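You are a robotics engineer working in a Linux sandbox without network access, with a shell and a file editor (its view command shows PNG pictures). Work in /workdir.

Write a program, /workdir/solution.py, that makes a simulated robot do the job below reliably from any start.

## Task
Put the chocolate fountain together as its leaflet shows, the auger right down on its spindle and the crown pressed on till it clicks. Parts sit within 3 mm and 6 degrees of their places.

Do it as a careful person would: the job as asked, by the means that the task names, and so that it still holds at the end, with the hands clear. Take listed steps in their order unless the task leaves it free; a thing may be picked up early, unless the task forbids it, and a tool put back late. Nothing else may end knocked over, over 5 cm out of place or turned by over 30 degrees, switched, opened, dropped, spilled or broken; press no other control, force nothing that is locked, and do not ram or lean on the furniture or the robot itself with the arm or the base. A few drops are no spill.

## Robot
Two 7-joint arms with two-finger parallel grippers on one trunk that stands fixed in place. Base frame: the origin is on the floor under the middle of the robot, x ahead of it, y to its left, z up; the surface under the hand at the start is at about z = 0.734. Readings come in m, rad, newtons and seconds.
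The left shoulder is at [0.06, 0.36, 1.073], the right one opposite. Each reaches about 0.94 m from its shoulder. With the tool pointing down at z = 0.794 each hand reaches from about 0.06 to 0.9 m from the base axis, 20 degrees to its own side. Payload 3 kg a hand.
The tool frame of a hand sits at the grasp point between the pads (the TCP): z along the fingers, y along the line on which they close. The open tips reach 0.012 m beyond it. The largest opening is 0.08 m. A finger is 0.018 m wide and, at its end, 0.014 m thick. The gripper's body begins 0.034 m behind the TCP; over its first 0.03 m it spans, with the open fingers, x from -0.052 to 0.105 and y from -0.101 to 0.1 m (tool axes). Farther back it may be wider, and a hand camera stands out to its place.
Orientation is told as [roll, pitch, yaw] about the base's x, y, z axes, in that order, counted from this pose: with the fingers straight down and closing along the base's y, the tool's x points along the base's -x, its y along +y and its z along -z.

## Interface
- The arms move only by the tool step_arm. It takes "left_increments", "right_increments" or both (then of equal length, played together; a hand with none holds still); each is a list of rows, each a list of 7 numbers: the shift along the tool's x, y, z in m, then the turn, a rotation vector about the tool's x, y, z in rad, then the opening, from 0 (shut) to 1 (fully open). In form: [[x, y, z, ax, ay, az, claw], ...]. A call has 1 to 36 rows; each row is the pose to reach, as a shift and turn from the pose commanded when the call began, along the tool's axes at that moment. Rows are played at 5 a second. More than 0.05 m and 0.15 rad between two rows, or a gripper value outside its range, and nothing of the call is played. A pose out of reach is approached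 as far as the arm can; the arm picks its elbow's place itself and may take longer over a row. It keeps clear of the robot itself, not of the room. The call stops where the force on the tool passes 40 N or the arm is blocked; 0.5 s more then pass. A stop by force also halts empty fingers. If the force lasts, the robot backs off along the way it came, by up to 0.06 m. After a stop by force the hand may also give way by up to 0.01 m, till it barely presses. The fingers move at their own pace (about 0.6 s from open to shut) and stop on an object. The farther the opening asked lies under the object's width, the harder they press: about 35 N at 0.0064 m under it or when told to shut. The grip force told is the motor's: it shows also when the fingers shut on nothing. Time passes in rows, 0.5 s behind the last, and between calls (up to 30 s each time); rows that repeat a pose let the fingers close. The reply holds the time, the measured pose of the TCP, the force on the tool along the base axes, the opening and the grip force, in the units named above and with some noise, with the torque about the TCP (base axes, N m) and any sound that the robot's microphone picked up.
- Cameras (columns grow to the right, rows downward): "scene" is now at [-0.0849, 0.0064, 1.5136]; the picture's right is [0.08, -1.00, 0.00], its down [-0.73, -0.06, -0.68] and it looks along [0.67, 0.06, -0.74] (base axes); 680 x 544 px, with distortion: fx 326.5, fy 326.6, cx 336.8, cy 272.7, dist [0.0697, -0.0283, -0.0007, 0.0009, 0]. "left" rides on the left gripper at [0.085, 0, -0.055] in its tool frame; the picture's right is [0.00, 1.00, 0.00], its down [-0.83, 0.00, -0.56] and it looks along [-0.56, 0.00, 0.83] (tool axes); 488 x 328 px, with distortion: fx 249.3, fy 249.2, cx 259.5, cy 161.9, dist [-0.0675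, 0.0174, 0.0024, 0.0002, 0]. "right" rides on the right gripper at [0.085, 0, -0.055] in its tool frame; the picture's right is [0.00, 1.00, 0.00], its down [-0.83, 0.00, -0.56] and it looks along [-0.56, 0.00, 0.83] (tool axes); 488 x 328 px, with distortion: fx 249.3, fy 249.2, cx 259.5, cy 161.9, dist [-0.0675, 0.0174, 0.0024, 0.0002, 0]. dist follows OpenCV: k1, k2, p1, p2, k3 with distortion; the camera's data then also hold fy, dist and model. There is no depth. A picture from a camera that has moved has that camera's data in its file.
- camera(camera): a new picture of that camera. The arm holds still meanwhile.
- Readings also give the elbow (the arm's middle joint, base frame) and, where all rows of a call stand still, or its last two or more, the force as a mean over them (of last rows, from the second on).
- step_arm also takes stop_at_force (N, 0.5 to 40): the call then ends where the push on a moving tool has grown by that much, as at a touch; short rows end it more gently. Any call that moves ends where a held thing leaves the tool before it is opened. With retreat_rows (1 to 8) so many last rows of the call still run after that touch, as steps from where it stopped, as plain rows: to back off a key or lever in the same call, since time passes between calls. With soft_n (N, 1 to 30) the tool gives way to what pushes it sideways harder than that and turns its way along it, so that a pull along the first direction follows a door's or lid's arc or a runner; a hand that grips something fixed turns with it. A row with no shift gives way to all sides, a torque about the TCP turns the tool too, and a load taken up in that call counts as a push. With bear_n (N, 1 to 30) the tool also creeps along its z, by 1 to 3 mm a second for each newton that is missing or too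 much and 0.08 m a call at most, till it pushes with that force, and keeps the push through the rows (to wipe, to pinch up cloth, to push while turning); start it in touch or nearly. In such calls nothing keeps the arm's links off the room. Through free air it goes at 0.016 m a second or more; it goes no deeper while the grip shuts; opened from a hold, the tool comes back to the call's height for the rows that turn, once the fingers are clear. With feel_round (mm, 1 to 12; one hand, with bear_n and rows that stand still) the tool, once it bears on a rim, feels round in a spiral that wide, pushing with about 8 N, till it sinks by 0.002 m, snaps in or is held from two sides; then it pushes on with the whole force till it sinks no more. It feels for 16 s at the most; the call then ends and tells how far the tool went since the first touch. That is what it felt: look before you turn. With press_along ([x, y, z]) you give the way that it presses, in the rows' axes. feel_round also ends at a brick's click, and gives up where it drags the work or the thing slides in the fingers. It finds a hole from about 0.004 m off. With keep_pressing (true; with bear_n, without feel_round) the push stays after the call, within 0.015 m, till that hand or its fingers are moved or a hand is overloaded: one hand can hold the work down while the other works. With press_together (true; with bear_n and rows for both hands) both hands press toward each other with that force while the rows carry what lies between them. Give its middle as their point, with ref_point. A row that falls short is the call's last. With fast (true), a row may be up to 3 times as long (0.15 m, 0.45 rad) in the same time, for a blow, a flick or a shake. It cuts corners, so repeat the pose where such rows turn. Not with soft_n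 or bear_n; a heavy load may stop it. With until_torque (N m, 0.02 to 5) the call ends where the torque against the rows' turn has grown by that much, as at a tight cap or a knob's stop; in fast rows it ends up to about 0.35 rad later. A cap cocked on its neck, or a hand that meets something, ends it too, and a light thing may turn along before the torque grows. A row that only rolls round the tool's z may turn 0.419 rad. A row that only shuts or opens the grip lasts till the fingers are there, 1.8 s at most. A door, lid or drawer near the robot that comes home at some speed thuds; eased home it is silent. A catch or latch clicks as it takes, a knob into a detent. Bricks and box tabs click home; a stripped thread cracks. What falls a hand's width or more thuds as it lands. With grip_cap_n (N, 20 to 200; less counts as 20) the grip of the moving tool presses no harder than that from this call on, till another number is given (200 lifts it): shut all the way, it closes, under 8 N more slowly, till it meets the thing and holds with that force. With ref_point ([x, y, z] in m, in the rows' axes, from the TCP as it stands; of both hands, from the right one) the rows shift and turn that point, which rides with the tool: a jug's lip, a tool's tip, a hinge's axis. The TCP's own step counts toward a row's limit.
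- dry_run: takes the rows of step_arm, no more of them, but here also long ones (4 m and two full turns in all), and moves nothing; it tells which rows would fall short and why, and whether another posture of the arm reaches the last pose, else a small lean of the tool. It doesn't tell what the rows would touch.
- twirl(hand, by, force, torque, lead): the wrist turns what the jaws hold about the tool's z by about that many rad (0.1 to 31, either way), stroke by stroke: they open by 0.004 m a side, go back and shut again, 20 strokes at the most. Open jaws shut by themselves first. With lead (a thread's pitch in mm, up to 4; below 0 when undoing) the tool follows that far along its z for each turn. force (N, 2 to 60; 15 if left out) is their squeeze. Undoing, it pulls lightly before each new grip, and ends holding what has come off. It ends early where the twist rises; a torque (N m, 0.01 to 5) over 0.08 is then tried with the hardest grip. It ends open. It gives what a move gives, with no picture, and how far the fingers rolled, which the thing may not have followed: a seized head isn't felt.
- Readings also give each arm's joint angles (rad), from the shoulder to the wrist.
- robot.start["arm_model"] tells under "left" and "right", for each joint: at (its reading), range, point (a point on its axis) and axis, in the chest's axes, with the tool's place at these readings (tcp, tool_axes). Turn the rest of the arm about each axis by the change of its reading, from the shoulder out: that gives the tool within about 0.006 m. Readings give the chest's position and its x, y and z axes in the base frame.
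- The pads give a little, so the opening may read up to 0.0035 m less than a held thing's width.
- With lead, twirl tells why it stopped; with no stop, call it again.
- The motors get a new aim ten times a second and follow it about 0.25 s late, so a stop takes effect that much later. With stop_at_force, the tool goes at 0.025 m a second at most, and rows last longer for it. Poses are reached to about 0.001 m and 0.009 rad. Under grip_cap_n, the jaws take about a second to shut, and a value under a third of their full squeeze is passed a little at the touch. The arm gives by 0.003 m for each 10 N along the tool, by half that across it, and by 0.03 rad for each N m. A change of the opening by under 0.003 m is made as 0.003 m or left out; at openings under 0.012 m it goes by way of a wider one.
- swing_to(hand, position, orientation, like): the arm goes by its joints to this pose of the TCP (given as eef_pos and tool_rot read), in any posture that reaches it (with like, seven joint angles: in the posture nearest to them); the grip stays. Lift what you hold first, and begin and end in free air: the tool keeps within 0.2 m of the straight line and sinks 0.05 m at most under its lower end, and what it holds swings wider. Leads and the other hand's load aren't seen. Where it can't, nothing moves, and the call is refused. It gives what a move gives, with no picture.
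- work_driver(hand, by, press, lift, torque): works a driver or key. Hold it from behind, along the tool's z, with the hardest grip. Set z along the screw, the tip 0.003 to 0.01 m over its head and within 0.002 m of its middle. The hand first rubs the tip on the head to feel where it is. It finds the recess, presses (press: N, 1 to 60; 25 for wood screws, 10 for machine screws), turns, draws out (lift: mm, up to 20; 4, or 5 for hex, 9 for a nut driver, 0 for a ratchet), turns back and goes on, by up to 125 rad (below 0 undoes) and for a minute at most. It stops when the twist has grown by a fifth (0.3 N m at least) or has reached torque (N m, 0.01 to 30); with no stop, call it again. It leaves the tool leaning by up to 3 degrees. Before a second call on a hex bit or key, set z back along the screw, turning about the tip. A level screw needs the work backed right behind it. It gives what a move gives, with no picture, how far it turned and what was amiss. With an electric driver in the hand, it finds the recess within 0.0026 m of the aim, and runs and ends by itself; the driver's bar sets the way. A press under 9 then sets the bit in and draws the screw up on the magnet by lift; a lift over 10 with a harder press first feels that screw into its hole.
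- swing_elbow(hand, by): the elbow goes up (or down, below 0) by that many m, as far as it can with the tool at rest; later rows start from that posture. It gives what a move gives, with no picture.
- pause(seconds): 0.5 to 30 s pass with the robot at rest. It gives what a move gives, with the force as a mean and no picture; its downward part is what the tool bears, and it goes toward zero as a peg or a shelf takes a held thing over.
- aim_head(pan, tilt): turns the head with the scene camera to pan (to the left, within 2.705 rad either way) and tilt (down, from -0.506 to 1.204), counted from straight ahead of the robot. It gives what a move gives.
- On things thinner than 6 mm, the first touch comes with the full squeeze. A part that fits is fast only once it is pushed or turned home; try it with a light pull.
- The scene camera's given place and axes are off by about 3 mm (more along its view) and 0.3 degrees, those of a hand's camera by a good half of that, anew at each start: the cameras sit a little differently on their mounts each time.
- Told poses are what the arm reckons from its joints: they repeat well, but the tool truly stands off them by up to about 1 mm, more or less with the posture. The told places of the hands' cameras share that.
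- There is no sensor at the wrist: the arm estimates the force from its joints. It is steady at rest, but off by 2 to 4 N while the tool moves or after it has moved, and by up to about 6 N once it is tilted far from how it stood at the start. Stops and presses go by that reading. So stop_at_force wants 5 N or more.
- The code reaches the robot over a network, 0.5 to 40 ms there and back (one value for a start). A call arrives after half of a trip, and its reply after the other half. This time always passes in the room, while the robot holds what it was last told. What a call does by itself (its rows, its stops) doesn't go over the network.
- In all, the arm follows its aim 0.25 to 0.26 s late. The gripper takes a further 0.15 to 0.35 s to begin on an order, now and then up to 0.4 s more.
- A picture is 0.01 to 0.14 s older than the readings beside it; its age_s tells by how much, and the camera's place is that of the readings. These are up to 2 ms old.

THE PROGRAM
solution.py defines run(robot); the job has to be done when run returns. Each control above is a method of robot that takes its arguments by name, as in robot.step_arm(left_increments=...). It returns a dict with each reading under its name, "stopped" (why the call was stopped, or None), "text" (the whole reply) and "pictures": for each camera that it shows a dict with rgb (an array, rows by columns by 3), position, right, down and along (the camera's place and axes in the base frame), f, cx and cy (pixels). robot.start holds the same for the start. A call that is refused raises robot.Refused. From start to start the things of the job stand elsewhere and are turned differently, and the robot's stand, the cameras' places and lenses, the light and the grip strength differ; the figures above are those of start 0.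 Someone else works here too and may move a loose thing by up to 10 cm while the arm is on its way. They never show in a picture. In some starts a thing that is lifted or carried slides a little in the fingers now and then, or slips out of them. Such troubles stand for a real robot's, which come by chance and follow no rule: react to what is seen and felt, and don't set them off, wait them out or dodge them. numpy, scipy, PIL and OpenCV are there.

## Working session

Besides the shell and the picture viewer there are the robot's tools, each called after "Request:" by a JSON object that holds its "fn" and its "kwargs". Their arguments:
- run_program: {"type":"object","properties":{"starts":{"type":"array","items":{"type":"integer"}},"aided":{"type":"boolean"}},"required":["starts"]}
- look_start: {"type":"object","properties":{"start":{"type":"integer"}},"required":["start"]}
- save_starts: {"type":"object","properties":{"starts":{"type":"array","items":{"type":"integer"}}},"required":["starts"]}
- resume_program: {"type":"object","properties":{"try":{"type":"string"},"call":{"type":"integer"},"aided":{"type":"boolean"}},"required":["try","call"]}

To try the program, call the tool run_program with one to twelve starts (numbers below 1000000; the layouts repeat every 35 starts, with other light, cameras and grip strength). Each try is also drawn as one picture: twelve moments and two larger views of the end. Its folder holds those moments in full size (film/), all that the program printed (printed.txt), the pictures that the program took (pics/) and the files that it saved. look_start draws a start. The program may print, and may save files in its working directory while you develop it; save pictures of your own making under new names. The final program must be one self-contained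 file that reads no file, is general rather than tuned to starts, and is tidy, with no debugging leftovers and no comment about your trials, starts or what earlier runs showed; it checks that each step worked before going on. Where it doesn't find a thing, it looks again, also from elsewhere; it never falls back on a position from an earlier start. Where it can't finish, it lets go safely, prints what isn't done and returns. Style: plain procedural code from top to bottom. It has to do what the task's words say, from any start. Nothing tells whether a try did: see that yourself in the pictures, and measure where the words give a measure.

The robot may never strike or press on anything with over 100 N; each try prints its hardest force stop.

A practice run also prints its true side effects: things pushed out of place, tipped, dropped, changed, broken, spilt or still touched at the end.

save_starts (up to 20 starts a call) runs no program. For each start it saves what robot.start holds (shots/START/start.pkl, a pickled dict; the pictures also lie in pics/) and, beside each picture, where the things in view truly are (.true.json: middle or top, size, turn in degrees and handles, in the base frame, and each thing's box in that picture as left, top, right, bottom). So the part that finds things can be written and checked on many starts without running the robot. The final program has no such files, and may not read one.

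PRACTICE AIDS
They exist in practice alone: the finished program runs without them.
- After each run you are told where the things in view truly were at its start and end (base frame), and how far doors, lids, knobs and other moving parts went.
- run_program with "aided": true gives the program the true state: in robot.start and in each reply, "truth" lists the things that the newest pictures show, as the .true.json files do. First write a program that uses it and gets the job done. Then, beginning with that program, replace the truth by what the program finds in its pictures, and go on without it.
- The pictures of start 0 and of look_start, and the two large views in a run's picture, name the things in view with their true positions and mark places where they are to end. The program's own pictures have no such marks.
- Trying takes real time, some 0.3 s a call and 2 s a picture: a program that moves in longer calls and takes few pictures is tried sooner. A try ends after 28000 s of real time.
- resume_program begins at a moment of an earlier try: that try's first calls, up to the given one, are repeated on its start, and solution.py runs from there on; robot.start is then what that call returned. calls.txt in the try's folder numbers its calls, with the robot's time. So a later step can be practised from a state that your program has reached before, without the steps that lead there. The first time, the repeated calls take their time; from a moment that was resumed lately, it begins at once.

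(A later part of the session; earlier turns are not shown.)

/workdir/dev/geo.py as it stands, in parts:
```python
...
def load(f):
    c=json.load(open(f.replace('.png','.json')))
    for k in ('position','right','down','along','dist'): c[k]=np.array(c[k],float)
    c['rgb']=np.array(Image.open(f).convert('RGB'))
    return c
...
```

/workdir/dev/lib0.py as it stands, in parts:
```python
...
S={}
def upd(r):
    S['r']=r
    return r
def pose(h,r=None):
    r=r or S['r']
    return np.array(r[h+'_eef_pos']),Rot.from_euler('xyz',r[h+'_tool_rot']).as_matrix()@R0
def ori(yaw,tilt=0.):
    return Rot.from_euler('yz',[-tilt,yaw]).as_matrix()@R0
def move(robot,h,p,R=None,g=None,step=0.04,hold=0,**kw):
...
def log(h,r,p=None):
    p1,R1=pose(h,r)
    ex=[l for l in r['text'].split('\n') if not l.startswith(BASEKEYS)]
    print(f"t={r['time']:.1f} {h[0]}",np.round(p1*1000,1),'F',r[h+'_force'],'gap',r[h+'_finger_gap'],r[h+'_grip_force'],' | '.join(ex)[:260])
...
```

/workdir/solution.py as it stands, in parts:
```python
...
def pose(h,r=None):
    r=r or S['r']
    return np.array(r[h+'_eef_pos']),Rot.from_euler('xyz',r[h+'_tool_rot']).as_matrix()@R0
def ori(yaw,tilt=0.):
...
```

```bash
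cd /workdir; grep -h heard runs/00*/printed.txt | sed 's/.*heard/heard/' ; cat > dev/e4.py <<'E'
def run(robot):
    upd(robot.start)
    h='left'
    move(robot,'right',[0.3,-0.55,1.15],ori(-0.5))
    move(robot,h,[0.6,0.14,1.05],ori(-0.3))
    p0,Rc=pose(h); c=np.zeros(3)
    def st(rows,tag,**kw):
        nonlocal c
        r=upd(robot.step_arm(left_increments=[[*map(float,x),0,0,0,1] for x in rows],**kw)); c=c+rows[-1]
        p,R=pose(h)
        print(tag,r['time'],np.round((Rc.T@(p-p0)-c)*1000,1),np.round(Rot.from_matrix(Rc.T@R).as_rotvec()*1000),r['left_force'])
    for k in range(3): st([[0,0,0]],'zero')
    for k in range(4): st([[0.0003,0,0]],'x.3')
    for k in range(4): st([[0,0.001,0]],'y1')
    for k in range(4): st([[0,0,0.003]],'z3')
    for k in range(4): st([[0,0,0.01]],'z10')
    for k in range(4): st([[0,0,-0.01]]*3,'z10hold')
    for k in range(4): st([[0,0,0.001*i] for i in range(1,11)],'z10slow')
    for k in range(3): st([[0,0,0.005*i] for i in range(1,3)],'z10saf',stop_at_force=6)
    r=robot.dry_run(left_increments=[[-0.1,0,0,0,0,0,1],[-0.4,0,0,0,0,0,1]]); print({k:v for k,v in r.items() if k not in('truth','pictures')})
    r=robot.dry_run(left_increments=[[-0.1,0,0,0,0,0,1],[-0.1,0,0,0,0,3,1]]); print({k:v for k,v in r.items() if k not in('truth','pictures')})
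    def J():
        r=S['r']; print('      ',r['left_joint angles'],r['left_elbow'],r.get("left joints allow a turn about the tool's z of"))
    F=Rot.from_euler('z',np.pi).as_matrix()
    move(robot,h,[0.6,0.3,1.1],ori(0));J()
    move(robot,h,[0.6,0.3,1.1],ori(-1.6));J()
    move(robot,h,[0.6,0.3,1.1],ori(-3.14));J()
    move(robot,h,[0.8,0.23,1.05],ori(-0.17,0.87)@F);J()
    move(robot,h,[0.59,0.14,1.05],ori(-0.39,0.87)@F);J()
    move(robot,h,[0.51,0.1,1.05],ori(-0.5,0.87)@F);J()
    move(robot,h,[0.51,0.1,0.95],ori(-0.5,0.87)@F);J()
    move(robot,h,[0.51,0.1,0.95],ori(-1.3,0.87)@F);J()
    move(robot,h,[0.7,0.2,0.95],ori(-1.0,0.87)@F);J()
    move(robot,h,[0.7,0.2,0.95],ori(0.4,0.87)@F);J()
    move(robot,h,[0.8,0.23,1.05],ori(-0.17,0.87)@F);J()
    r=upd(robot.swing_to(hand='left',position=[0.3,0.55,1.15],orientation=[0,0,0.5],like=robot.start['left_joint angles']));log(h,r);J()
    robot.camera(camera='scene')
E
cat dev/lib0.py dev/e4.py > solution.py
```

```text
heard: snap
heard: snap
```

Request:
{"fn": "run_program", "kwargs": {"starts": [0], "aided": true}}

```text
start 0: the program ran to its end; ended at 62 s after 47 calls; force stops 0; side effects: none; picture: runs/007_start0/film.png
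truly, at the start (base frame, m): fountain base middle [0.591, 0.141, 0.783], turned -128.0 degrees; fountain column middle [0.736, 0.342, 0.804], turned 137.0 degrees; fountain auger middle [0.459, 0.063, 0.827], turned -132.0 degrees; large fountain tier middle [0.802, 0.232, 0.753], turned 70.0 degrees; small fountain tier middle [0.554, -0.062, 0.751], turned -9.0 degrees; fountain crown middle [0.419, -0.037, 0.745], turned -10.0 degrees; fountain leaflet middle [0.824, -0.095, 0.867], turned -121.0 degrees; auger stand middle [0.459, 0.063, 0.757], turned -132.0 degrees
truly, at the end (base frame, m): fountain base middle [0.591, 0.141, 0.783], turned -128.0 degrees; fountain column middle [0.736, 0.342, 0.804], turned 137.0 degrees; fountain auger middle [0.459, 0.063, 0.827], turned -132.0 degrees; large fountain tier middle [0.802, 0.232, 0.753], turned 70.0 degrees; small fountain tier middle [0.554, -0.062, 0.751], turned -9.0 degrees; fountain crown middle [0.419, -0.037, 0.745], turned -10.0 degrees

{'stopped': None, 'text': 'left hand would fall short: row 2 (row 2: the arm is stretched; short by 0.181 m and 0.0 rad; no clear posture reaches the last pose from here)', 'left hand would fall short': 'row 2 (row 2: the arm is stretched; short by 0.181 m and 0.0 rad; no clear posture reaches the last pose from here)'}
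{'stopped': None, 'text': 'every row is in reach', 'every row is in reach': ''}
t=37.7 l [ 600.1  299.6 1099.9] F [-0.3, 0.0, -0.5] gap 0.08 0.0 
       [0.005, -0.031, 0.105, 2.032, 0.003, 1.145, 0.112] [0.1321, 0.351, 1.391] [3.665, -1.92]
t=40.8 l [ 600.   300.1 1100. ] F [0.8, -0.2, 0.8] gap 0.08 0.0 
       [0.031, -0.031, 0.08, 2.032, 0.0, 1.145, -1.491] [0.1321, 0.351, 1.391] [2.094, -3.491]
t=43.8 l [ 600.2  300.2 1099.9] F [0.5, -0.1, 1.1] gap 0.08 0.0 
       [0.054, -0.031, 0.056, 2.032, 0.003, 1.145, -3.032] [0.132, 0.352, 1.391] [0.524, -5.061]
t=45.8 l [ 800.4  229.2 1050.3] F [-2.7, 1.2, 2.0] gap 0.08 0.0 
       [0.147, 0.424, 0.003, 1.92, -0.182, -0.072, -2.971] [0.2629, 0.3299, 1.3269] [1.396, -6.109]
t=47.5 l [ 590.3  141.4 1049.5] F [-1.1, 0.9, -0.2] gap 0.08 0.0 
       [0.513, -0.012, -0.126, 2.574, -0.017, -0.298, -3.128] [0.133, 0.3309, 1.3901] [0.524, -5.236]
t=48.9 l [ 509.5   98.7 1049.8] F [-1.3, 1.0, 1.1] gap 0.08 0.0 
       [0.513, -0.159, 0.07, 2.735, 0.204, -0.304, -3.274] [0.0839, 0.3398, 1.398] [1.745, -6.283]
t=50.5 l [511.   99.7 963.7] F [-2.5, 0.9, 0.6] gap 0.08 0.0 left hand out of reach, approached as far as the arm can: row 3 (row 3: joint 6 at its end (1 is at the shoulder); short by 0.013 m and 0.017 rad)
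       [0.829, 0.12, -0.298, 2.738, 0.003, -0.571, -3.094] [0.1569, 0.2908, 1.377] [0.698, -5.236]
t=52.6 l [510.  100.3 950.5] F [-5.0, -0.4, 0.2] gap 0.08 0.1 
       [-0.543, 0.511, 0.696, 2.231, -1.909, -0.531, -2.367] [0.267, 0.423, 1.317] [2.094, -4.363]
t=54.3 l [700.6 199.7 949.3] F [-3.7, -0.6, 0.8] gap 0.08 0.1 
       [-0.483, 0.859, 0.649, 1.468, -2.583, -0.579, -1.552] [0.3331, 0.447, 1.2289] [2.269, -3.665]
t=57.0 l [699.7 199.8 950.3] F [-0.5, 1.8, 1.1] gap 0.08 0.0 
       [-0.405, 0.468, 0.77, 2.051, -1.745, 0.763, -1.114] [0.262, 0.3839, 1.329] [2.443, -3.142]
t=58.5 l [ 800.2  229.5 1049.9] F [-1.7, 2.4, 0.6] gap 0.08 0.2 
       [-0.627, 0.625, 0.838, 1.761, -1.445, 0.241, -2.096] [0.2819, 0.4451, 1.297] [1.571, -6.109]
t=62.0 l [ 299.6  550.2 1149.7] F [-0.3, -1.1, 1.2] gap 0.08 0.2 
       [-0.473, -0.831, -0.15, 2.581, -0.112, 1.386, -0.051] [-0.1052, 0.2899, 1.3461] None
```

```bash
cd /workdir; head -38 runs/007_start0/printed.txt | cut -c1-900
```

```text
t=3.7 r [ 300.2 -549.3 1150.1] F [-0.2, -0.3, -0.2] gap 0.08 0.1 
t=5.4 l [ 599.4  139.3 1049.4] F [0.2, 0.3, 1.8] gap 0.08 0.1 
zero 6.1 [-0.4  0.7 -0.2] [ 2. -2. -2.] [0.3, -1.3, 1.2]
zero 6.8 [-0.4  0.7 -0.2] [ 2. -2. -2.] [0.5, -1.1, 1.1]
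zero 7.5 [-0.5  0.6 -0.2] [ 2. -2. -2.] [0.7, -1.2, 1.2]
x.3 8.2 [-0.7  0.7 -0.2] [ 2. -2. -2.] [0.6, -1.1, 1.0]
x.3 8.9 [-1.   0.7 -0.2] [ 2. -2. -2.] [0.7, -1.1, 1.2]
x.3 9.6 [-0.3  0.1 -0.4] [ 2. -2. -2.] [0.1, -0.2, 1.3]
x.3 10.3 [-0.6  0.2 -0.3] [ 2. -2. -2.] [0.2, -0.2, 1.3]
y1 11.1 [-0.3  0.5 -0.3] [ 2. -2. -2.] [0.2, 0.2, 0.5]
y1 11.8 [ 0.1  0.2 -0.5] [ 2. -2. -2.] [0.5, 0.3, 0.7]
y1 12.5 [-0.4  0.6 -0.2] [ 2. -2. -2.] [0.5, -0.2, 0.7]
y1 13.2 [-0.1  0.6 -0.4] [ 2. -2. -2.] [0.1, -0.7, 0.3]
z3 13.9 [-0.2  0.6 -1. ] [ 2. -2. -2.] [-0.1, -0.2, 1.5]
z3 14.6 [-0.   0.7 -0.6] [ 2. -2. -2.] [0.1, -0.3, 1.2]
z3 15.3 [ 0.   0.5 -0.5] [ 2. -2. -2.] [-0.1, -0.7, 0.7]
z3 16.0 [-0.   0.6  0.1] [ 2. -2. -2.] [-0.2, -1.5, 0.6]
z10 16.7 [-0.1  0.5 -0.8] [ 2. -2. -2.] [0.8, -1.3, 0.9]
z10 17.4 [-0.5  0.3 -0.7] [ 2. -2. -2.] [0.4, 0.7, 0.5]
z10 18.1 [-0.5  0.5  0.1] [ 2. -2. -2.] [1.0, -1.5, 0.5]
z10 18.8 [-0.1  0.4 -0.9] [ 2. -2. -2.] [1.0, -0.5, 0.4]
z10hold 19.9 [-0.3  0.5 -0.3] [ 2. -2. -2.] [1.4, -1.0, 0.3]
z10hold 21.0 [-0.   0.7 -0.5] [ 2. -2. -2.] [0.5, -1.0, 0.6]
z10hold 22.1 [-0.1  0.7 -0.8] [ 2. -2. -2.] [0.6, -0.8, 0.3]
z10hold 23.3 [-0.   1.  -0.5] [ 2. -2. -2.] [1.6, 0.0, 0.8]
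z10slow 25.8 [ 0.1  0.9 -0.1] [ 2. -2. -2.] [-0.3, -1.3, 2.1]
z10slow 28.3 [-0.4  0.8  0. ] [ 2. -2. -2.] [-0.6, -1.4, 1.1]
z10slow 30.8 [-0.1  0.6 -0.8] [ 2. -2. -2.] [0.8, -1.6, 1.1]
z10slow 33.3 [-0.3  1.1 -0.8] [ 2. -2. -2.] [0.2, -1.2, 1.4]
z10saf 34.2 [-0.3  1.  -0.6] [ 2. -2. -2.] [0.0, -0.1, 1.4]
z10saf 35.1 [-0.5  1.  -0.3] [ 2. -2. -2.] [0.4, 0.0, 1.3]
z10saf 36.0 [ 0.2  0.8 -0.7] [ 2. -2. -2.] [0.5, -0.7, 0.9]
{'stopped': None, 'text': 'left hand would fall short: row 2 (row 2: the arm is stretched; short by 0.181 m and 0.0 rad; no clear posture reaches the last pose from here)', 'left hand would fall short': 'row 2 (row 2: the arm is stretched; short by 0.181 m and 0.0 rad; no clear posture reaches the last pose from here)'}
{'stopped': None, 'text': 'every row is in reach', 'every row is in reach': ''}
t=37.7 l [ 600.1  299.6 1099.9] F [-0.3, 0.0, -0.5] gap 0.08 0.0 
       [0.005, -0.031, 0.105, 2.032, 0.003, 1.145, 0.112] [0.1321, 0.351, 1.391] [3.665, -1.92]
t=40.8 l [ 600.   300.1 1100. ] F [0.8, -0.2, 0.8] gap 0.08 0.0 
       [0.031, -0.031, 0.08, 2.032, 0.0, 1.145, -1.491] [0.1321, 0.351, 1.391] [2.094, -3.491]
```

```bash
mkdir -p /workdir/src; cd /workdir; cat > src/a_head.py <<'E'
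"""Puts the chocolate fountain together: column, auger, large tier, small tier, crown.

Every part is a body of revolution. Its pose is a pair (foot, axis): the middle of its
underside and the unit vector up its axis, in the base frame. Poses come from matching the
parts' outlines to the edges in the pictures. The dict `w` holds all that is known so far.
"""
import cv2
import numpy as np
from scipy.ndimage import map_coordinates
from scipy.spatial.transform import Rotation

MM = 0.001
UP = np.array([0.0, 0.0, 1.0])
HANDS = ("left", "right")
ORDER = ("column", "auger", "large tier", "small tier", "crown")

# Upright cylinders (radius, bottom, top; mm) that enclose each thing.
BULK = {
    "base": [(72, 0, 70), (87, 70, 97)],
    "stand": [(32, 0, 9), (18, 0, 45)],
    "column": [(22, 0, 55), (19, 55, 100), (16, 100, 140)],
    "auger": [(12, 0, 125), (7, 125, 170)],
    "large tier": [(62, 0, 10), (50, 10, 18), (38, 18, 22), (24, 22, 38)],
    "small tier": [(46, 0, 10), (36, 10, 17), (21, 17, 34)],
    "crown": [(28, 0, 22)],
}

# How each part goes on (mm). seat: height of its foot over the table when it is home;
# hover: the same where it is lined up; entry: the same where it meets the narrow fit;
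# grip, width: height and diameter of the place where it is held; lean: the hand's best
# lean in degrees. Leaning with the camera on top lets the hand go down beside the tower.
FITS = {
    "column": dict(seat=66, hover=92, entry=79, grip=118, width=32, lean=0),
    "auger": dict(seat=66, hover=218, entry=206, grip=156, width=14, lean=0),
    "large tier": dict(seat=99, hover=222, entry=144, grip=32.5, width=47, lean=-50),
    "small tier": dict(seat=148, hover=226, entry=188, grip=28.5, width=41, lean=-45),
    "crown": dict(seat=194, hover=244, entry=206, grip=21, width=56, lean=0),
}

# The hand in its tool frame (mm): boxes (x0, x1, half width, z0, z1) for palm, housing,
# the block on its back and the camera's stalk, and the corners (x, z) of the camera.
HAND_BOXES = [(-18, 18, 103, -95, -34), (-32, 32, 45, -105, -70), (-53, -30, 18, -79, -41),
              (25, 80, 8, -95, -68)]
CAMERA_CORNERS = [(72, -60), (93, -46), (109, -68), (90, -83)]
PAD = 4 * MM
FULL_GAP = 0.08
POINTING_DOWN = np.diag([-1.0, 1.0, -1.0])
REST_JOINTS = np.array([0.0, 0.1, 0.0, 2.0, 0.0, 1.0, 0.0])
PARK = {"left": np.array([0.36, 0.46, 1.15]), "right": np.array([0.36, -0.40, 1.15])}
TRAVEL_HEIGHT = 0.35

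# The leaflet's card: width, length of its slope, lean from the vertical, depth of its prop.
CARD_WIDTH, CARD_SLOPE, CARD_LEAN, CARD_DEPTH = 0.42, 0.282, np.radians(20), 0.193


# ---------------------------------------------------------------- geometry

def unit(v):
    return v / np.maximum(np.linalg.norm(v, axis=-1, keepdims=True), 1e-12)


def turn(vector):
    return Rotation.from_rotvec(vector).as_matrix()


def axis_frame(axis):
    """A rotation whose z is the axis and whose y is level."""
    lean = np.arccos(np.clip(axis[2], -1, 1))
    return Rotation.from_euler("yz", [lean, np.arctan2(axis[1], axis[0])]).as_matrix()


def tool_frame(yaw, lean):
    """The tool pointing down, leaned about the line on which it closes, then yawed."""
    return Rotation.from_euler("yz", np.stack([-lean, yaw], -1)).as_matrix() @ POINTING_DOWN


def righting(axis):
    """The shortest rotation that stands the axis upright."""
    return turn(unit(np.cross(axis, UP)) * np.arccos(np.clip(axis[2], -1, 1)))


def along_polygon(corners, spacing):
    corners = np.array(corners, float)
    sides = zip(corners, np.roll(corners, -1, 0))
    return np.vstack([np.linspace(a, b, int(np.linalg.norm(b - a) / spacing) + 1, endpoint=False)
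                      for a, b in sides])


E
cat > src/b_move.py <<'E'
# ---------------------------------------------------------------- moving the arms

def note(w, reply):
    w["reading"] = reply
    w["heard"] += str(reply.get("heard", ""))
    return reply


def tool_pose(w, hand):
    reading = w["reading"]
    rotation = Rotation.from_euler("xyz", reading[hand + "_tool_rot"]).as_matrix()
    return np.array(reading[hand + "_eef_pos"]), rotation @ POINTING_DOWN


def play(robot, w, hand, shift, spin, fractions, **options):
    """Plays fractions of a shift and a turn given in base axes. False if it was stopped."""
    frame = tool_pose(w, hand)[1]
    change = np.concatenate([shift @ frame, spin @ frame])
    rows = [(change * f).tolist() + [w["opening"][hand]] for f in fractions]
    return not note(w, robot.step_arm(**{hand + "_increments": rows}, **options))["stopped"]


def move_to(robot, w, hand, position, frame=None, step=0.03):
    """A straight move that starts and ends gently. True if the tool got there."""
    here, now = tool_pose(w, hand)
    spin = np.zeros(3) if frame is None else Rotation.from_matrix(frame @ now.T).as_rotvec()
    rows = max(np.linalg.norm(position - here) / step, np.linalg.norm(spin) / 0.09)
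    rows = int(np.clip(np.ceil(rows), 2, 36))
    fractions = 0.5 - 0.5 * np.cos(np.linspace(0, np.pi, rows + 1)[1:])
    done = play(robot, w, hand, position - here, spin, fractions)
    return done and np.linalg.norm(tool_pose(w, hand)[0] - position) < 6 * MM


def feel_along(robot, w, hand, shift, step=2 * MM, force=6):
    """A slow straight move that ends at a touch. True if nothing was touched."""
    rows = int(np.clip(np.ceil(np.linalg.norm(shift) / step), 1, 36))
    return play(robot, w, hand, shift, np.zeros(3), np.arange(1, rows + 1) / rows,
                stop_at_force=force)


def set_gap(robot, w, hand, gap):
    w["opening"][hand] = float(min(gap / FULL_GAP, 1.0))
    play(robot, w, hand, np.zeros(3), np.zeros(3), [1.0])


def swing(robot, w, hand, position, frame, joints):
    """Takes an empty hand through free air to a pose, in the posture given."""
    angles = Rotation.from_matrix(frame @ POINTING_DOWN).as_euler("xyz")
    try:
        note(w, robot.swing_to(hand=hand, position=position.tolist(),
                               orientation=angles.tolist(), like=joints.tolist()))
    except robot.Refused:
        return move_to(robot, w, hand, position, frame)
    return np.linalg.norm(tool_pose(w, hand)[0] - position) < 0.01


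def at_height(position, z):
    return np.array([position[0], position[1], z])


def rise(robot, w, hand):
    """Lifts the hand straight up over everything on the table."""
    here = tool_pose(w, hand)[0]
    if here[2] < w["table"] + TRAVEL_HEIGHT - 0.01:
        move_to(robot, w, hand, at_height(here, w["table"] + TRAVEL_HEIGHT))


def park(robot, w, hand):
    if np.linalg.norm(tool_pose(w, hand)[0] - PARK[hand]) > 0.02:
        rise(robot, w, hand)
        joints = solve_arm(w, hand, PARK[hand][None], POINTING_DOWN[None])[0][0]
        swing(robot, w, hand, PARK[hand], POINTING_DOWN, joints)


# ---------------------------------------------------------------- choosing how to take a part

def arm_frames(w, hand, joints):
    """Points and axes of the joints, and the tool's pose, for many postures at once."""
    model = w["arms"][hand]
    rotation = np.tile(np.eye(3), (len(joints), 1, 1))
    offset = np.tile(w["chest"], (len(joints), 1))
    points, axes = [], []
    for j in range(7):
        points.append(rotation @ model["point"][j] + offset)
        axes.append(unit(rotation @ model["axis"][j]))
        swivel = turn(axes[j] * (joints[:, j:j + 1] - model["at"][j]))
        rotation = swivel @ rotation
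        offset = np.einsum("nij,nj->ni", swivel, offset - points[j]) + points[j]
    return (np.stack(points, 1), np.stack(axes, 1), rotation @ model["tcp"] + offset,
            rotation @ np.transpose(model["tool_axes"]))


def first_guess(w, hand, positions, frames):
    """The rest posture, with shoulder and wrist turned toward each pose."""
    model = w["arms"][hand]
    joints = np.tile(REST_JOINTS, (len(positions), 1))
    outward = positions - w["chest"] - model["point"][0]
    joints[:, 0] = np.arctan2(outward[:, 1], outward[:, 0]) * np.sign(model["axis"][0][2])
    _, axes, _, now = arm_frames(w, hand, joints)
    gap = np.swapaxes(now, 1, 2) @ frames
    twist = np.arctan2(gap[:, 1, 0] - gap[:, 0, 1], gap[:, 0, 0] + gap[:, 1, 1])
    middle = np.mean(model["range"][6])
    twist = twist * np.sign(axes[0, 6] @ now[0, :, 2])
    joints[:, 6] = (twist - middle + np.pi) % (2 * np.pi) - np.pi + middle
    return joints


def solve_arm(w, hand, positions, frames, joints=None, rounds=40):
    """Elbow-up postures for many tool poses, and how awkward each is (inf: out of reach)."""
    low, high = np.transpose(w["arms"][hand]["range"])
    low = np.where(np.arange(7) == 3, 0.5, low)
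    if joints is None:
        joints = first_guess(w, hand, positions, frames)
    for k in range(rounds):
        points, axes, tcp, now = arm_frames(w, hand, joints)
        spin = Rotation.from_matrix(frames @ np.swapaxes(now, 1, 2)).as_rotvec()
        error = np.hstack([positions - tcp, 0.3 * spin])
        rates = np.concatenate([np.cross(axes, tcp[:, None] - points), 0.3 * axes], 2)
        inverse = rates @ np.linalg.inv(np.swapaxes(rates, 1, 2) @ rates + 2e-4 * np.eye(6))
        relax = -joints * [0, 0, 0.3, 0, 0.05, 0, 0] * (k < rounds - 4)
        rest = error - np.einsum("nji,nj->ni", rates, relax)
        step = relax + np.einsum("nji,ni->nj", inverse, rest)
        step /= np.maximum(1, np.abs(step).max(1, keepdims=True) / 0.25)
        joints = np.clip(joints + step, low, high)
    room = np.minimum(joints - low, high - joints)
    awkward = (np.maximum(0, 0.4 - room) ** 2).sum(1) * 8 + 0.3 * (joints[:, [2, 4]] ** 2).sum(1)
    reached = (np.linalg.norm(error, axis=1) < 2 * MM) & (room.min(1) > 0.06)
    return joints, np.where(reached, awkward, np.inf)


def hand_points(gap, spacing):
    """Points on the hand's surface in the tool frame."""
    points = []
    outlines = [([(x0, z0), (x1, z0), (x1, z1), (x0, z1)], half)
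                for x0, x1, half, z0, z1 in HAND_BOXES]
    for corners, half in outlines + [(CAMERA_CORNERS, 14)]:
        for y in np.linspace(-half, half, 2 * int(half / 30) + 3):
            points += [(x, y, z) for x, z in along_polygon(corners, spacing)]
    for out, z in ((0, 13), (14, 13), (14, -5), (26, -22)):
        points += [(x, side * (gap / MM / 2 + out), z) for x in (-9, 9) for side in (-1, 1)]
    return np.array(points) * MM


def distance_to(name, pose, points):
    """How far the points are from a thing (below 0: inside it)."""
    foot, axis = pose
    height = (points - foot) @ axis
    radius = np.linalg.norm(points - foot - height[..., None] * axis, axis=-1)
    nearest = np.inf
    for size, bottom, top in np.array(BULK[name]) * MM:
        beside, beyond = radius - size, np.maximum(bottom - height, height - top)
        outside = np.hypot(np.maximum(beside, 0), np.maximum(beyond, 0))
        nearest = np.minimum(nearest, outside + np.minimum(np.maximum(beside, beyond), 0))
    return nearest


def distance_to_leaflet(w, points):
    if w["leaflet"] is None:
        return np.full(points.shape[:-1], np.inf)
    foot, back = w["leaflet"]
    relative = points - at_height(foot, w["table"])
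    depth, height = relative @ back, relative[..., 2]
    from_middle = np.abs(depth - CARD_DEPTH / 2) - CARD_DEPTH / 2
    return np.max([from_middle * np.cos(CARD_LEAN) + height * np.sin(CARD_LEAN),
                   np.abs(relative @ np.cross(back, UP)) - CARD_WIDTH / 2,
                   height - CARD_SLOPE * np.cos(CARD_LEAN)], 0)


def crowding(w, hand, joints, gap, ignore):
    """A cost for how close hand and forearm come to things (inf: they would touch)."""
    points, axes, tcp, frames = arm_frames(w, hand, joints)
    wrist, hinge = points[:, 4], axes[:, 5]
    forearm = axes[:, 4] * np.sign(np.sum(axes[:, 4] * (points[:, 3] - wrist), 1))[:, None]
    balls = [tcp - back * frames[:, :, 2] for back in (0.14, 0.18, 0.22)]
    balls += [wrist + along * forearm + side * hinge for along, side in
              ((0, 0), (0, 0.07), (0, -0.07), (0.08, 0.05), (0.08, -0.05), (0.17, 0), (0.26, 0))]
    skin = tcp[:, None] + hand_points(gap, 20) @ np.swapaxes(frames, 1, 2)
    body = np.concatenate([np.stack(balls, 1), skin], 1)
    size = np.where(np.arange(body.shape[1]) < len(balls), 0.065, 0.0)
    nearest = distance_to_leaflet(w, body) - 8 * MM
    for name, pose in w["things"].items():
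        if name not in ignore:
            nearest = np.minimum(nearest, distance_to(name, pose, body))
    nearest = (nearest - size).min(1)
    over_table = (body[..., 2] - size).min(1) - w["table"]
    cost = (np.maximum(0, 0.025 - nearest) / 0.02) ** 2
    return np.where((nearest > 3 * MM) & (over_table > 0), cost, np.inf)


def grip_height(name, lean):
    """Height of the pads' middle on the part; leaning pads stand on a corner over a dome."""
    corner = 9 * (np.cos(lean) + np.abs(np.sin(lean)) - 1)
    return (FITS[name]["grip"] + corner * ("tier" in name)) * MM


def open_gap(name):
    return min(FULL_GAP, (FITS[name]["width"] + 26) * MM)


def rate_column_of_poses(w, hand, name, low, top, frames, ignore):
    """Costs of going straight down from height `top` to the poses, and the upper postures."""
    joints, cost = solve_arm(w, hand, low, frames)
    fine = np.flatnonzero(np.isfinite(cost))
    if len(fine):
        cost[fine] += crowding(w, hand, joints[fine], open_gap(name), ignore)
        for share in (0.2, 0.5, 1.0):
            higher = low[fine] + np.outer(share * (top - low[fine, 2]), UP)
            joints[fine], awkward = solve_arm(w, hand, higher, frames[fine], joints[fine], 12)
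            crowded = crowding(w, hand, joints[fine], open_gap(name), ignore)
            cost[fine] = np.maximum(cost[fine], awkward + crowded)
    return joints, cost


def carry_is_possible(w, hand, joints, start, start_frames, end, end_frames):
    """Whether the arm can follow each straight move from start to end."""
    spin = Rotation.from_matrix(end_frames @ np.swapaxes(start_frames, 1, 2)).as_rotvec()
    fine = np.ones(len(joints), bool)
    for share in np.linspace(0.1, 1, 10):
        joints, cost = solve_arm(w, hand, start + share * (end - start),
                                 turn(share * spin) @ start_frames, joints, 8)
        fine &= np.isfinite(cost)
    return fine


def plan_grip(w, name, goal, hands=HANDS):
    """The best hand, lean and yaws to take the part and stand it with its foot at `goal`."""
    foot, axis = w["things"][name]
    yaws, leans = np.meshgrid(np.radians(np.arange(0, 360, 15)),
                              np.radians([-50, -45, -38, -28, -15, 0, 15, 28, 38, 45, 55]))
    yaws, leans = yaws.ravel(), leans.ravel()
    heights = grip_height(name, leans)[:, None]
    put_frames = tool_frame(yaws, leans)
    take_frames = axis_frame(axis) @ put_frames
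    takes = foot + heights * axis - PAD * take_frames[:, :, 2]
    puts = goal + heights * UP - PAD * put_frames[:, :, 2]
    travel = w["table"] + TRAVEL_HEIGHT
    top = max(travel, w["table"] + (FITS[name]["hover"] + FITS[name]["grip"] + 20) * MM)
    unlike = (np.abs(leans - np.radians(FITS[name]["lean"])) * 2.5)
    best = None
    for hand in hands:
        take_joints, take_cost = rate_column_of_poses(w, hand, name, takes, travel, take_frames,
                                                      [name])
        put_joints, put_cost = rate_column_of_poses(w, hand, name, puts, top, put_frames, ORDER)
        cost = (take_cost + unlike)[:, None] + put_cost
        cost += 0.1 * np.abs(take_joints[:, None] - put_joints).sum(2)
        cost[leans[:, None] != leans] = np.inf
        i, j = np.unravel_index(np.argsort(cost, axis=None)[:40], cost.shape)
        fine = np.isfinite(cost[i, j]) & carry_is_possible(
            w, hand, take_joints[i], takes[i] * [1, 1, 0] + travel * UP, take_frames[i],
            puts[j] * [1, 1, 0] + top * UP, put_frames[j])
        i, j = i[np.argmax(fine)], j[np.argmax(fine)]
        if fine.any() and (best is None or cost[i, j] < best["cost"]):
            best = dict(cost=cost[i, j], hand=hand, lean=leans[i], joints=take_joints[i],
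                        take=take_frames[i], put=put_frames[j])
    return best


E
cat > dev/stub.py <<'E'
import pickle
TN={'base':'fountain base','stand':'auger stand','column':'fountain column','auger':'fountain auger','large tier':'large fountain tier','small tier':'small fountain tier','crown':'fountain crown','leaflet':'fountain leaflet'}
REC=[]
def shot(robot,w,cam,tag,name=None):
    r=robot.camera(camera=cam)
    T={t['name']:t for t in r['truth']}
    for n,tn in TN.items():
        if tn in T:
            t=T[tn]; w['T'][n]=t
            if n=='leaflet':
                a=np.radians(t['yaw']+90); b=np.array([np.cos(a),np.sin(a),0]); w['leaflet']=(np.array(t['centre'])-b*0.0965,b)
            else: w['things'][n]=(np.array(t['centre'])-UP*t['size'][2]/2,UP)
    REC.append(dict(tag=tag,name=name,cam=cam,pic=r['pictures'][cam],reading={k:v for k,v in w['reading'].items() if k not in('pictures','truth')},T=dict(w['T']),fresh=[n for n in TN if TN[n] in T],placed=list(w['placed'])))
    return w['T'].get(name)
def holds(w,hand,name): return abs(w['reading'][hand+'_finger_gap']-FITS[name]['width']*MM)<0.005
def lowest(w,hand,name,foot):
    p,R=tool_pose(w,hand); pts=p+hand_points(0.08,3)@R.T
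    full=foot[2]-w['table']-FITS[name]['seat']*MM
    for d in np.arange(0,full,MM):
        if min(distance_to(n,w['things'][n],pts-d*UP).min() for n in ('column','auger'))<2*MM: return d,full
    return full+2*MM,full
def do(robot,w,name):
    F=FITS[name]
    for attempt in range(5):
        goal=w['things']['base'][0]+F['seat']*MM*UP
        plan=plan_grip(w,name,goal)
        if plan is None: print('NOPLAN',name); return False
        h=plan['hand']; print(name,h,'lean',round(np.degrees(plan['lean'])),'cost %.2f'%plan['cost'],np.round(plan['joints'],2),'t',w['reading']['time'])
        park(robot,w,HANDS[1-HANDS.index(h)]); rise(robot,w,h)
        f0=w['things'][name][0]; gh=grip_height(name,plan['lean'])
        p=f0+gh*UP-PAD*plan['take'][:,2]
        if not swing(robot,w,h,at_height(p,w['table']+TRAVEL_HEIGHT),plan['take'],plan['joints']): print('  swing short',w['reading']['stopped'])
        shot(robot,w,h,'high',name)
        if np.linalg.norm(w['things'][name][0]-f0)>0.004: print('  MOVED (high)',w['things'][name][0]-f0); continue
        if not move_to(robot,w,h,p+0.06*UP): print('  short',w['reading']['text'][-300:])
        shot(robot,w,h,'near',name)
        if np.linalg.norm(w['things'][name][0]-f0)>0.004: print('  MOVED (near)',w['things'][name][0]-f0); continue
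        w['opening'][h]=open_gap(name)/FULL_GAP
        if not feel_along(robot,w,h,p-tool_pose(w,h)[0],step=5*MM,force=8): print('  TOUCH on approach',tool_pose(w,h)[0]-p)
        shot(robot,w,h,'at',name)
        if np.linalg.norm(w['things'][name][0]-f0)>0.004: print('  MOVED (at)',w['things'][name][0]-f0); continue
        set_gap(robot,w,h,0)
        shot(robot,w,h,'grip',name)
        p,R=tool_pose(w,h); rel=(w['things'][name][0]-p)@R; t0=w['reading']['time']
        zc=w['table']+(0.115 if name=='column' else 0.222 if name=='auger' else 0.25)
        if name=='column':
            line=np.linspace(at_height(f0,zc),at_height(goal,zc),20)
            if distance_to('auger',w['things']['auger'],line).min()<0.05: zc=w['table']+0.2
        top=zc-(plan['put']@rel)[2]
        phase='lift1'; ok=move_to(robot,w,h,p+0.05*UP,step=0.008)
        if holds(w,h,name): phase='lift2'; ok=move_to(robot,w,h,at_height(p,top))
        if holds(w,h,name): phase='carry'; ok=move_to(robot,w,h,at_height(goal,zc)-plan['put']@rel,plan['put'])
        if holds(w,h,name):
            if not ok: print('  short',w['reading']['text'][-300:])
            shot(robot,w,h,'over',name)
            goal=w['things']['base'][0]+F['seat']*MM*UP
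            phase='hover'; ok=move_to(robot,w,h,tool_pose(w,h)[0]+at_height(goal,w['table']+F['hover']*MM)-w['things'][name][0],step=0.01)
        if not holds(w,h,name):
            q=tool_pose(w,h)[0]; dt=w['reading']['time']-t0
            set_gap(robot,w,h,0.08); rise(robot,w,h); shot(robot,w,h,'lost',name); park(robot,w,h); t=shot(robot,w,'scene','lost',name)
            print('  LOST',name,phase,'rose',np.round((q-p)*1000),'dt %.1f'%dt,'now',np.round((np.array(t['centre'])-f0)*1000),'tilt',t['tilt'],w['heard'])
            if t['tilt']>5: return False
            continue
        t=shot(robot,w,h,'hover',name)
        p,R=tool_pose(w,h); slid=(w['things'][name][0]-p)-R@rel
        if np.linalg.norm(slid)>0.002 or t['tilt']>1: print('  SLID',name,np.round(slid*1000,1),'tilt',t['tilt'])
        tgt=w['things']['base' if name=='column' else 'column'][0]
        move_to(robot,w,h,p+(tgt-w['things'][name][0])*[1,1,0])
        foot=at_height(tgt,w['things'][name][0][2]); off=tool_pose(w,h)[0][2]-foot[2]
        def height(): return (tool_pose(w,h)[0][2]-off-w['table'])/MM
        end=F['seat']-3
        if 'tier' in name:
            d,full=lowest(w,h,name,foot); print('  model allows down to',round(height()-d/MM),'seat',F['seat'])
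        for k in range(7):
            free=True
            for zt,st in ((F['entry']+4,5),(F['entry']-5,2),(F['seat']+(13 if name=='auger' else 4),5),(end,2)):
                if free and height()>zt+0.5: free=feel_along(robot,w,h,-(height()-zt)*MM*UP,step=st*MM)
            print('  down to %.1f'%height(),'seat',F['seat'],w['reading'][h+'_force'],free,holds(w,h,name))
            if abs(height()-F['entry'])>3 or not holds(w,h,name): break
            shot(robot,w,h,'stuck',name)
            e=[np.array([np.cos(j*2.1+(j>2)),np.sin(j*2.1+(j>2)),0])*MM*(j>=0) for j in (k-1,k)]
            move_to(robot,w,h,tool_pose(w,h)[0]+3*MM*UP+e[1]-e[0])
        shot(robot,w,h,'down',name)
        if name=='auger':
            for k,sg in enumerate((1,1,-1,-1,-1,-1,1,1)):
                if height()<F['seat']+2: break
                p,R=tool_pose(w,h)
                play(robot,w,h,np.zeros(3),UP*0.3*sg,np.arange(1,9)/8,bear_n=4,press_along=(-UP@R).tolist(),ref_point=[0,0,PAD])
                print('   turn',k,'%.1f'%height(),w['reading'][h+'_force'],w['reading']['stopped'])
        if name=='crown':
            for f in (15,30):
                p,R=tool_pose(w,h)
                if 'snap' not in w['heard']: play(robot,w,h,np.zeros(3),np.zeros(3),np.ones(6),bear_n=f,press_along=(-UP@R).tolist())
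                print('   press',f,'%.1f'%height(),w['reading'][h+'_force'],w['heard'])
        set_gap(robot,w,h,open_gap(name))
        w['opening'][h]=1.
        move_to(robot,w,h,tool_pose(w,h)[0]+0.05*UP)
        w['placed'].append(name)
        t=shot(robot,w,h,'check',name)
        err=(w['things'][name][0]-w['things']['base'][0])/MM-F['seat']*UP
        print('  RESULT',name,np.round(err),t['tilt'],w['heard']); w['heard']=''
        rise(robot,w,h); shot(robot,w,h,'checkhigh',name)
        return np.abs(err).max()<3
def run(robot):
    s=robot.start
    w=dict(reading=s,heard='',opening=dict(left=1.,right=1.),arms=s['arm_model'],chest=np.array(s['chest position']),things={},T={},leaflet=None,placed=[])
    w['table']=[t for t in s['truth'] if t['name']=='fountain base'][0]['foot_top_z'][0]
    try:
        for h in HANDS: park(robot,w,h)
        shot(robot,w,'scene','survey')
        for h in HANDS: shot(robot,w,h,'park')
        if w['leaflet'] is None: print('no leaflet')
        for name in ORDER:
            if not do(robot,w,name): print('FAILED',name); break
        for h in HANDS: park(robot,w,h)
        shot(robot,w,'scene','end')
    finally:
        pickle.dump(REC,open('rec.pkl','wb'))
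E
cat src/a_head.py src/b_move.py dev/stub.py > solution.py
cat > dev/tplan.py <<'E'
import sys,time,json,pickle; sys.path.insert(0,'.')
from solution import *
for s in range(35):
    st=pickle.load(open(f'shots/{s}/start.pkl','rb'))
    T={}
    for c in ['scene','left','right']:
        for t in json.load(open(f'shots/{s}/pics/000_{c}.true.json'))['things']: T.setdefault(t['name'],t)
    w=dict(reading=st,arms=st['arm_model'],chest=np.array(st['chest position']),things={},leaflet=None,table=T['fountain base']['foot_top_z'][0])
    for n,tn in TN.items():
        if tn in T:
            t=T[tn]
            if n=='leaflet':
                a=np.radians(t['yaw']+90); b=np.array([np.cos(a),np.sin(a),0]); w['leaflet']=(np.array(t['centre'])-b*0.0965,b)
            else: w['things'][n]=(np.array(t['centre'])-UP*t['size'][2]/2,UP)
    o=f'{s:2d} '; t0=time.time()
    for n in ORDER:
        g=w['things']['base'][0]+FITS[n]['seat']*MM*UP
        p=plan_grip(w,n,g)
        o+=f"{n[:5]}:"+(f"{p['hand'][0]}{np.degrees(p['lean']):4.0f} c{p['cost']:.1f} q5{p['joints'][4]:+.1f} | " if p else 'NONE | ')
        w['things'][n]=(g,UP)
    print(o,'%.1f'%(time.time()-t0),flush=True)
E
python3 dev/tplan.py
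```

```text
 0 colum:l   0 c0.1 q5-0.0 | auger:l   0 c0.1 q5-0.0 | large:l -50 c0.5 q5+0.8 | small:l -45 c0.3 q5-0.6 | crown:l   0 c0.1 q5-0.0 |  3.5
 1 colum:l   0 c0.1 q5+0.0 | auger:l   0 c0.0 q5+0.0 | large:l -50 c0.5 q5+0.8 | small:r -45 c0.4 q5+0.7 | crown:l   0 c0.1 q5+0.0 |  3.4
 2 colum:l   0 c0.1 q5-0.0 | auger:l   0 c0.2 q5-0.0 | large:l -50 c0.7 q5+0.8 | small:l -45 c0.3 q5-0.6 | crown:l   0 c0.2 q5-0.0 |  3.2
 3 colum:l -28 c1.7 q5-0.0 | auger:l   0 c0.1 q5+0.0 | large:l -50 c0.8 q5+0.9 | small:l -45 c0.4 q5-0.7 | crown:l   0 c0.2 q5+0.0 |  3.0
 4 colum:l   0 c0.0 q5+0.0 | auger:l   0 c0.2 q5+0.0 | large:l -50 c0.8 q5+0.8 | small:l -45 c0.4 q5-0.7 | crown:l   0 c0.2 q5+0.0 |  2.9
 5 colum:l   0 c0.2 q5-0.0 | auger:l   0 c0.2 q5-0.0 | large:l -50 c0.7 q5-0.4 | small:l -45 c0.3 q5-0.7 | crown:l   0 c0.1 q5-0.0 |  3.2
 6 colum:l   0 c0.1 q5-0.0 | auger:l   0 c0.2 q5-0.0 | large:l -28 c3.2 q5+0.1 | small:l -45 c0.4 q5-0.5 | crown:l   0 c0.1 q5-0.0 |  3.1
 7 colum:l   0 c0.2 q5-0.0 | auger:l   0 c0.2 q5-0.0 | large:l -50 c0.7 q5+0.9 | small:l -45 c0.4 q5-0.8 | crown:l -15 c0.8 q5+0.0 |  3.1
 8 colum:r   0 c0.2 q5+0.0 | auger:l   0 c0.2 q5-0.0 | large:l -50 c0.4 q5+0.8 | small:l -45 c0.5 q5-0.8 | crown:l   0 c0.2 q5-0.0 |  3.4
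 9 colum:l   0 c0.2 q5+0.0 | auger:l   0 c0.2 q5+0.0 | large:l -50 c0.4 q5+0.6 | small:r -45 c0.5 q5+0.8 | crown:l  15 c0.8 q5-0.0 |  3.1
10 colum:l   0 c0.2 q5-0.0 | auger:l   0 c0.2 q5-0.0 | large:l -50 c0.4 q5+0.8 | small:r -45 c0.4 q5+0.7 | crown:l   0 c0.1 q5-0.0 |  3.1
11 colum:l   0 c0.1 q5+0.0 | auger:l   0 c0.1 q5+0.0 | large:l -50 c0.3 q5-0.4 | small:r -45 c0.3 q5+0.5 | crown:l   0 c0.1 q5+0.0 |  3.7
12 colum:l   0 c0.2 q5-0.0 | auger:l   0 c0.1 q5-0.0 | large:r -50 c0.5 q5+0.0 | small:r -45 c0.5 q5+0.7 | crown:r -28 c1.4 q5-0.2 |  3.0
13 colum:r   0 c0.1 q5-0.0 | auger:l   0 c0.2 q5-0.0 | large:l -50 c0.5 q5+0.8 | small:l -45 c0.4 q5-0.7 | crown:l   0 c0.2 q5-0.0 |  3.2
14 colum:l   0 c0.1 q5+0.0 | auger:l   0 c0.1 q5+0.0 | large:l -50 c0.3 q5+0.2 | small:r -45 c0.4 q5+0.6 | crown:l   0 c0.1 q5+0.0 |  3.3
15 colum:l  15 c0.8 q5-0.0 | auger:l   0 c0.1 q5+0.0 | large:l -50 c0.6 q5+0.9 | small:r -38 c0.6 q5-0.2 | crown:l   0 c0.1 q5+0.0 |  3.3
16 colum:l  15 c0.8 q5-0.0 | auger:r   0 c0.2 q5-0.0 | large:NONE | small:l -45 c0.1 q5-0.1 | crown:r   0 c0.6 q5-0.0 |  3.1
17 colum:l   0 c0.1 q5+0.0 | auger:l   0 c0.0 q5+0.0 | large:l -50 c0.7 q5+0.9 | small:l -45 c0.5 q5-0.7 | crown:l   0 c0.1 q5+0.0 |  2.9
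18 colum:l   0 c0.1 q5-0.0 | auger:l   0 c0.2 q5-0.0 | large:l -50 c0.5 q5+0.8 | small:l -45 c0.5 q5-0.8 | crown:l   0 c0.1 q5-0.0 |  3.2
19 colum:l   0 c0.1 q5+0.0 | auger:l   0 c0.1 q5+0.0 | large:l -50 c0.3 q5+0.6 | small:l -45 c0.4 q5-0.7 | crown:l   0 c0.1 q5+0.0 |  3.3
20 colum:l   0 c0.1 q5-0.0 | auger:l   0 c0.1 q5-0.0 | large:l -50 c0.6 q5+0.9 | small:l -45 c0.4 q5-0.7 | crown:l   0 c0.1 q5-0.0 |  3.2
21 colum:l   0 c0.1 q5-0.0 | auger:l   0 c0.2 q5-0.0 | large:l -50 c0.3 q5+0.6 | small:l -45 c0.3 q5-0.7 | crown:l   0 c0.1 q5-0.0 |  3.3
22 colum:l   0 c0.0 q5+0.0 | auger:l   0 c0.2 q5-0.0 | large:l -50 c0.4 q5+0.8 | small:l -45 c0.3 q5-0.7 | crown:l   0 c0.1 q5+0.0 |  3.3
23 colum:r   0 c0.1 q5-0.0 | auger:l   0 c0.2 q5+0.0 | large:l -50 c1.2 q5+0.8 | small:l -38 c0.4 q5-0.0 | crown:l   0 c0.1 q5+0.0 |  3.3
24 colum:r   0 c0.1 q5+0.0 | auger:l   0 c0.2 q5-0.0 | large:l -50 c0.5 q5+0.8 | small:l -45 c0.4 q5-0.2 | crown:l   0 c0.2 q5-0.0 |  3.2
25 colum:r   0 c0.0 q5+0.0 | auger:r   0 c0.2 q5+0.0 | large:l -45 c0.6 q5+0.0 | small:l -45 c0.5 q5-0.8 | crown:l   0 c0.1 q5+0.0 |  3.3
26 colum:l   0 c0.1 q5-0.0 | auger:l   0 c0.1 q5-0.0 | large:l -50 c0.5 q5+0.8 | small:l -45 c0.3 q5-0.6 | crown:l   0 c0.1 q5-0.0 |  3.2
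27 colum:l   0 c0.1 q5+0.0 | auger:l   0 c0.1 q5+0.0 | large:l -50 c1.0 q5+0.8 | small:r -45 c0.5 q5+0.7 | crown:l   0 c0.1 q5+0.0 |  3.0
28 colum:l   0 c0.1 q5+0.0 | auger:l   0 c0.2 q5+0.0 | large:l -50 c0.7 q5+0.9 | small:l -45 c0.3 q5-0.6 | crown:l   0 c0.2 q5+0.0 |  3.1
29 colum:l   0 c0.2 q5-0.0 | auger:l   0 c0.2 q5-0.0 | large:l -50 c0.5 q5+0.8 | small:l -45 c0.4 q5-0.7 | crown:l   0 c0.2 q5-0.0 |  3.3
30 colum:l   0 c0.1 q5+0.0 | auger:l   0 c0.1 q5+0.0 | large:l -50 c0.4 q5+0.7 | small:r -45 c0.4 q5+0.7 | crown:l   0 c0.1 q5+0.0 |  3.1
31 colum:l   0 c0.1 q5+0.0 | auger:l   0 c0.1 q5+0.0 | large:l -50 c0.3 q5+0.7 | small:r -45 c0.3 q5+0.5 | crown:l   0 c0.1 q5+0.0 |  3.3
32 colum:l   0 c0.1 q5-0.0 | auger:l   0 c0.2 q5-0.0 | large:l -50 c0.4 q5+0.7 | small:l -45 c0.4 q5-0.1 | crown:l   0 c0.1 q5-0.0 |  3.1
33 colum:l   0 c0.1 q5-0.0 | auger:l   0 c0.1 q5-0.0 | large:l -50 c0.7 q5+0.9 | small:l -45 c0.4 q5-0.7 | crown:l   0 c0.2 q5-0.0 |  3.1
34 colum:l   0 c0.2 q5+0.0 | auger:l   0 c0.1 q5+0.0 | large:l -50 c0.2 q5+0.5 | small:r -45 c0.4 q5+0.7 | crown:l   0 c0.1 q5+0.0 |  3.2
```

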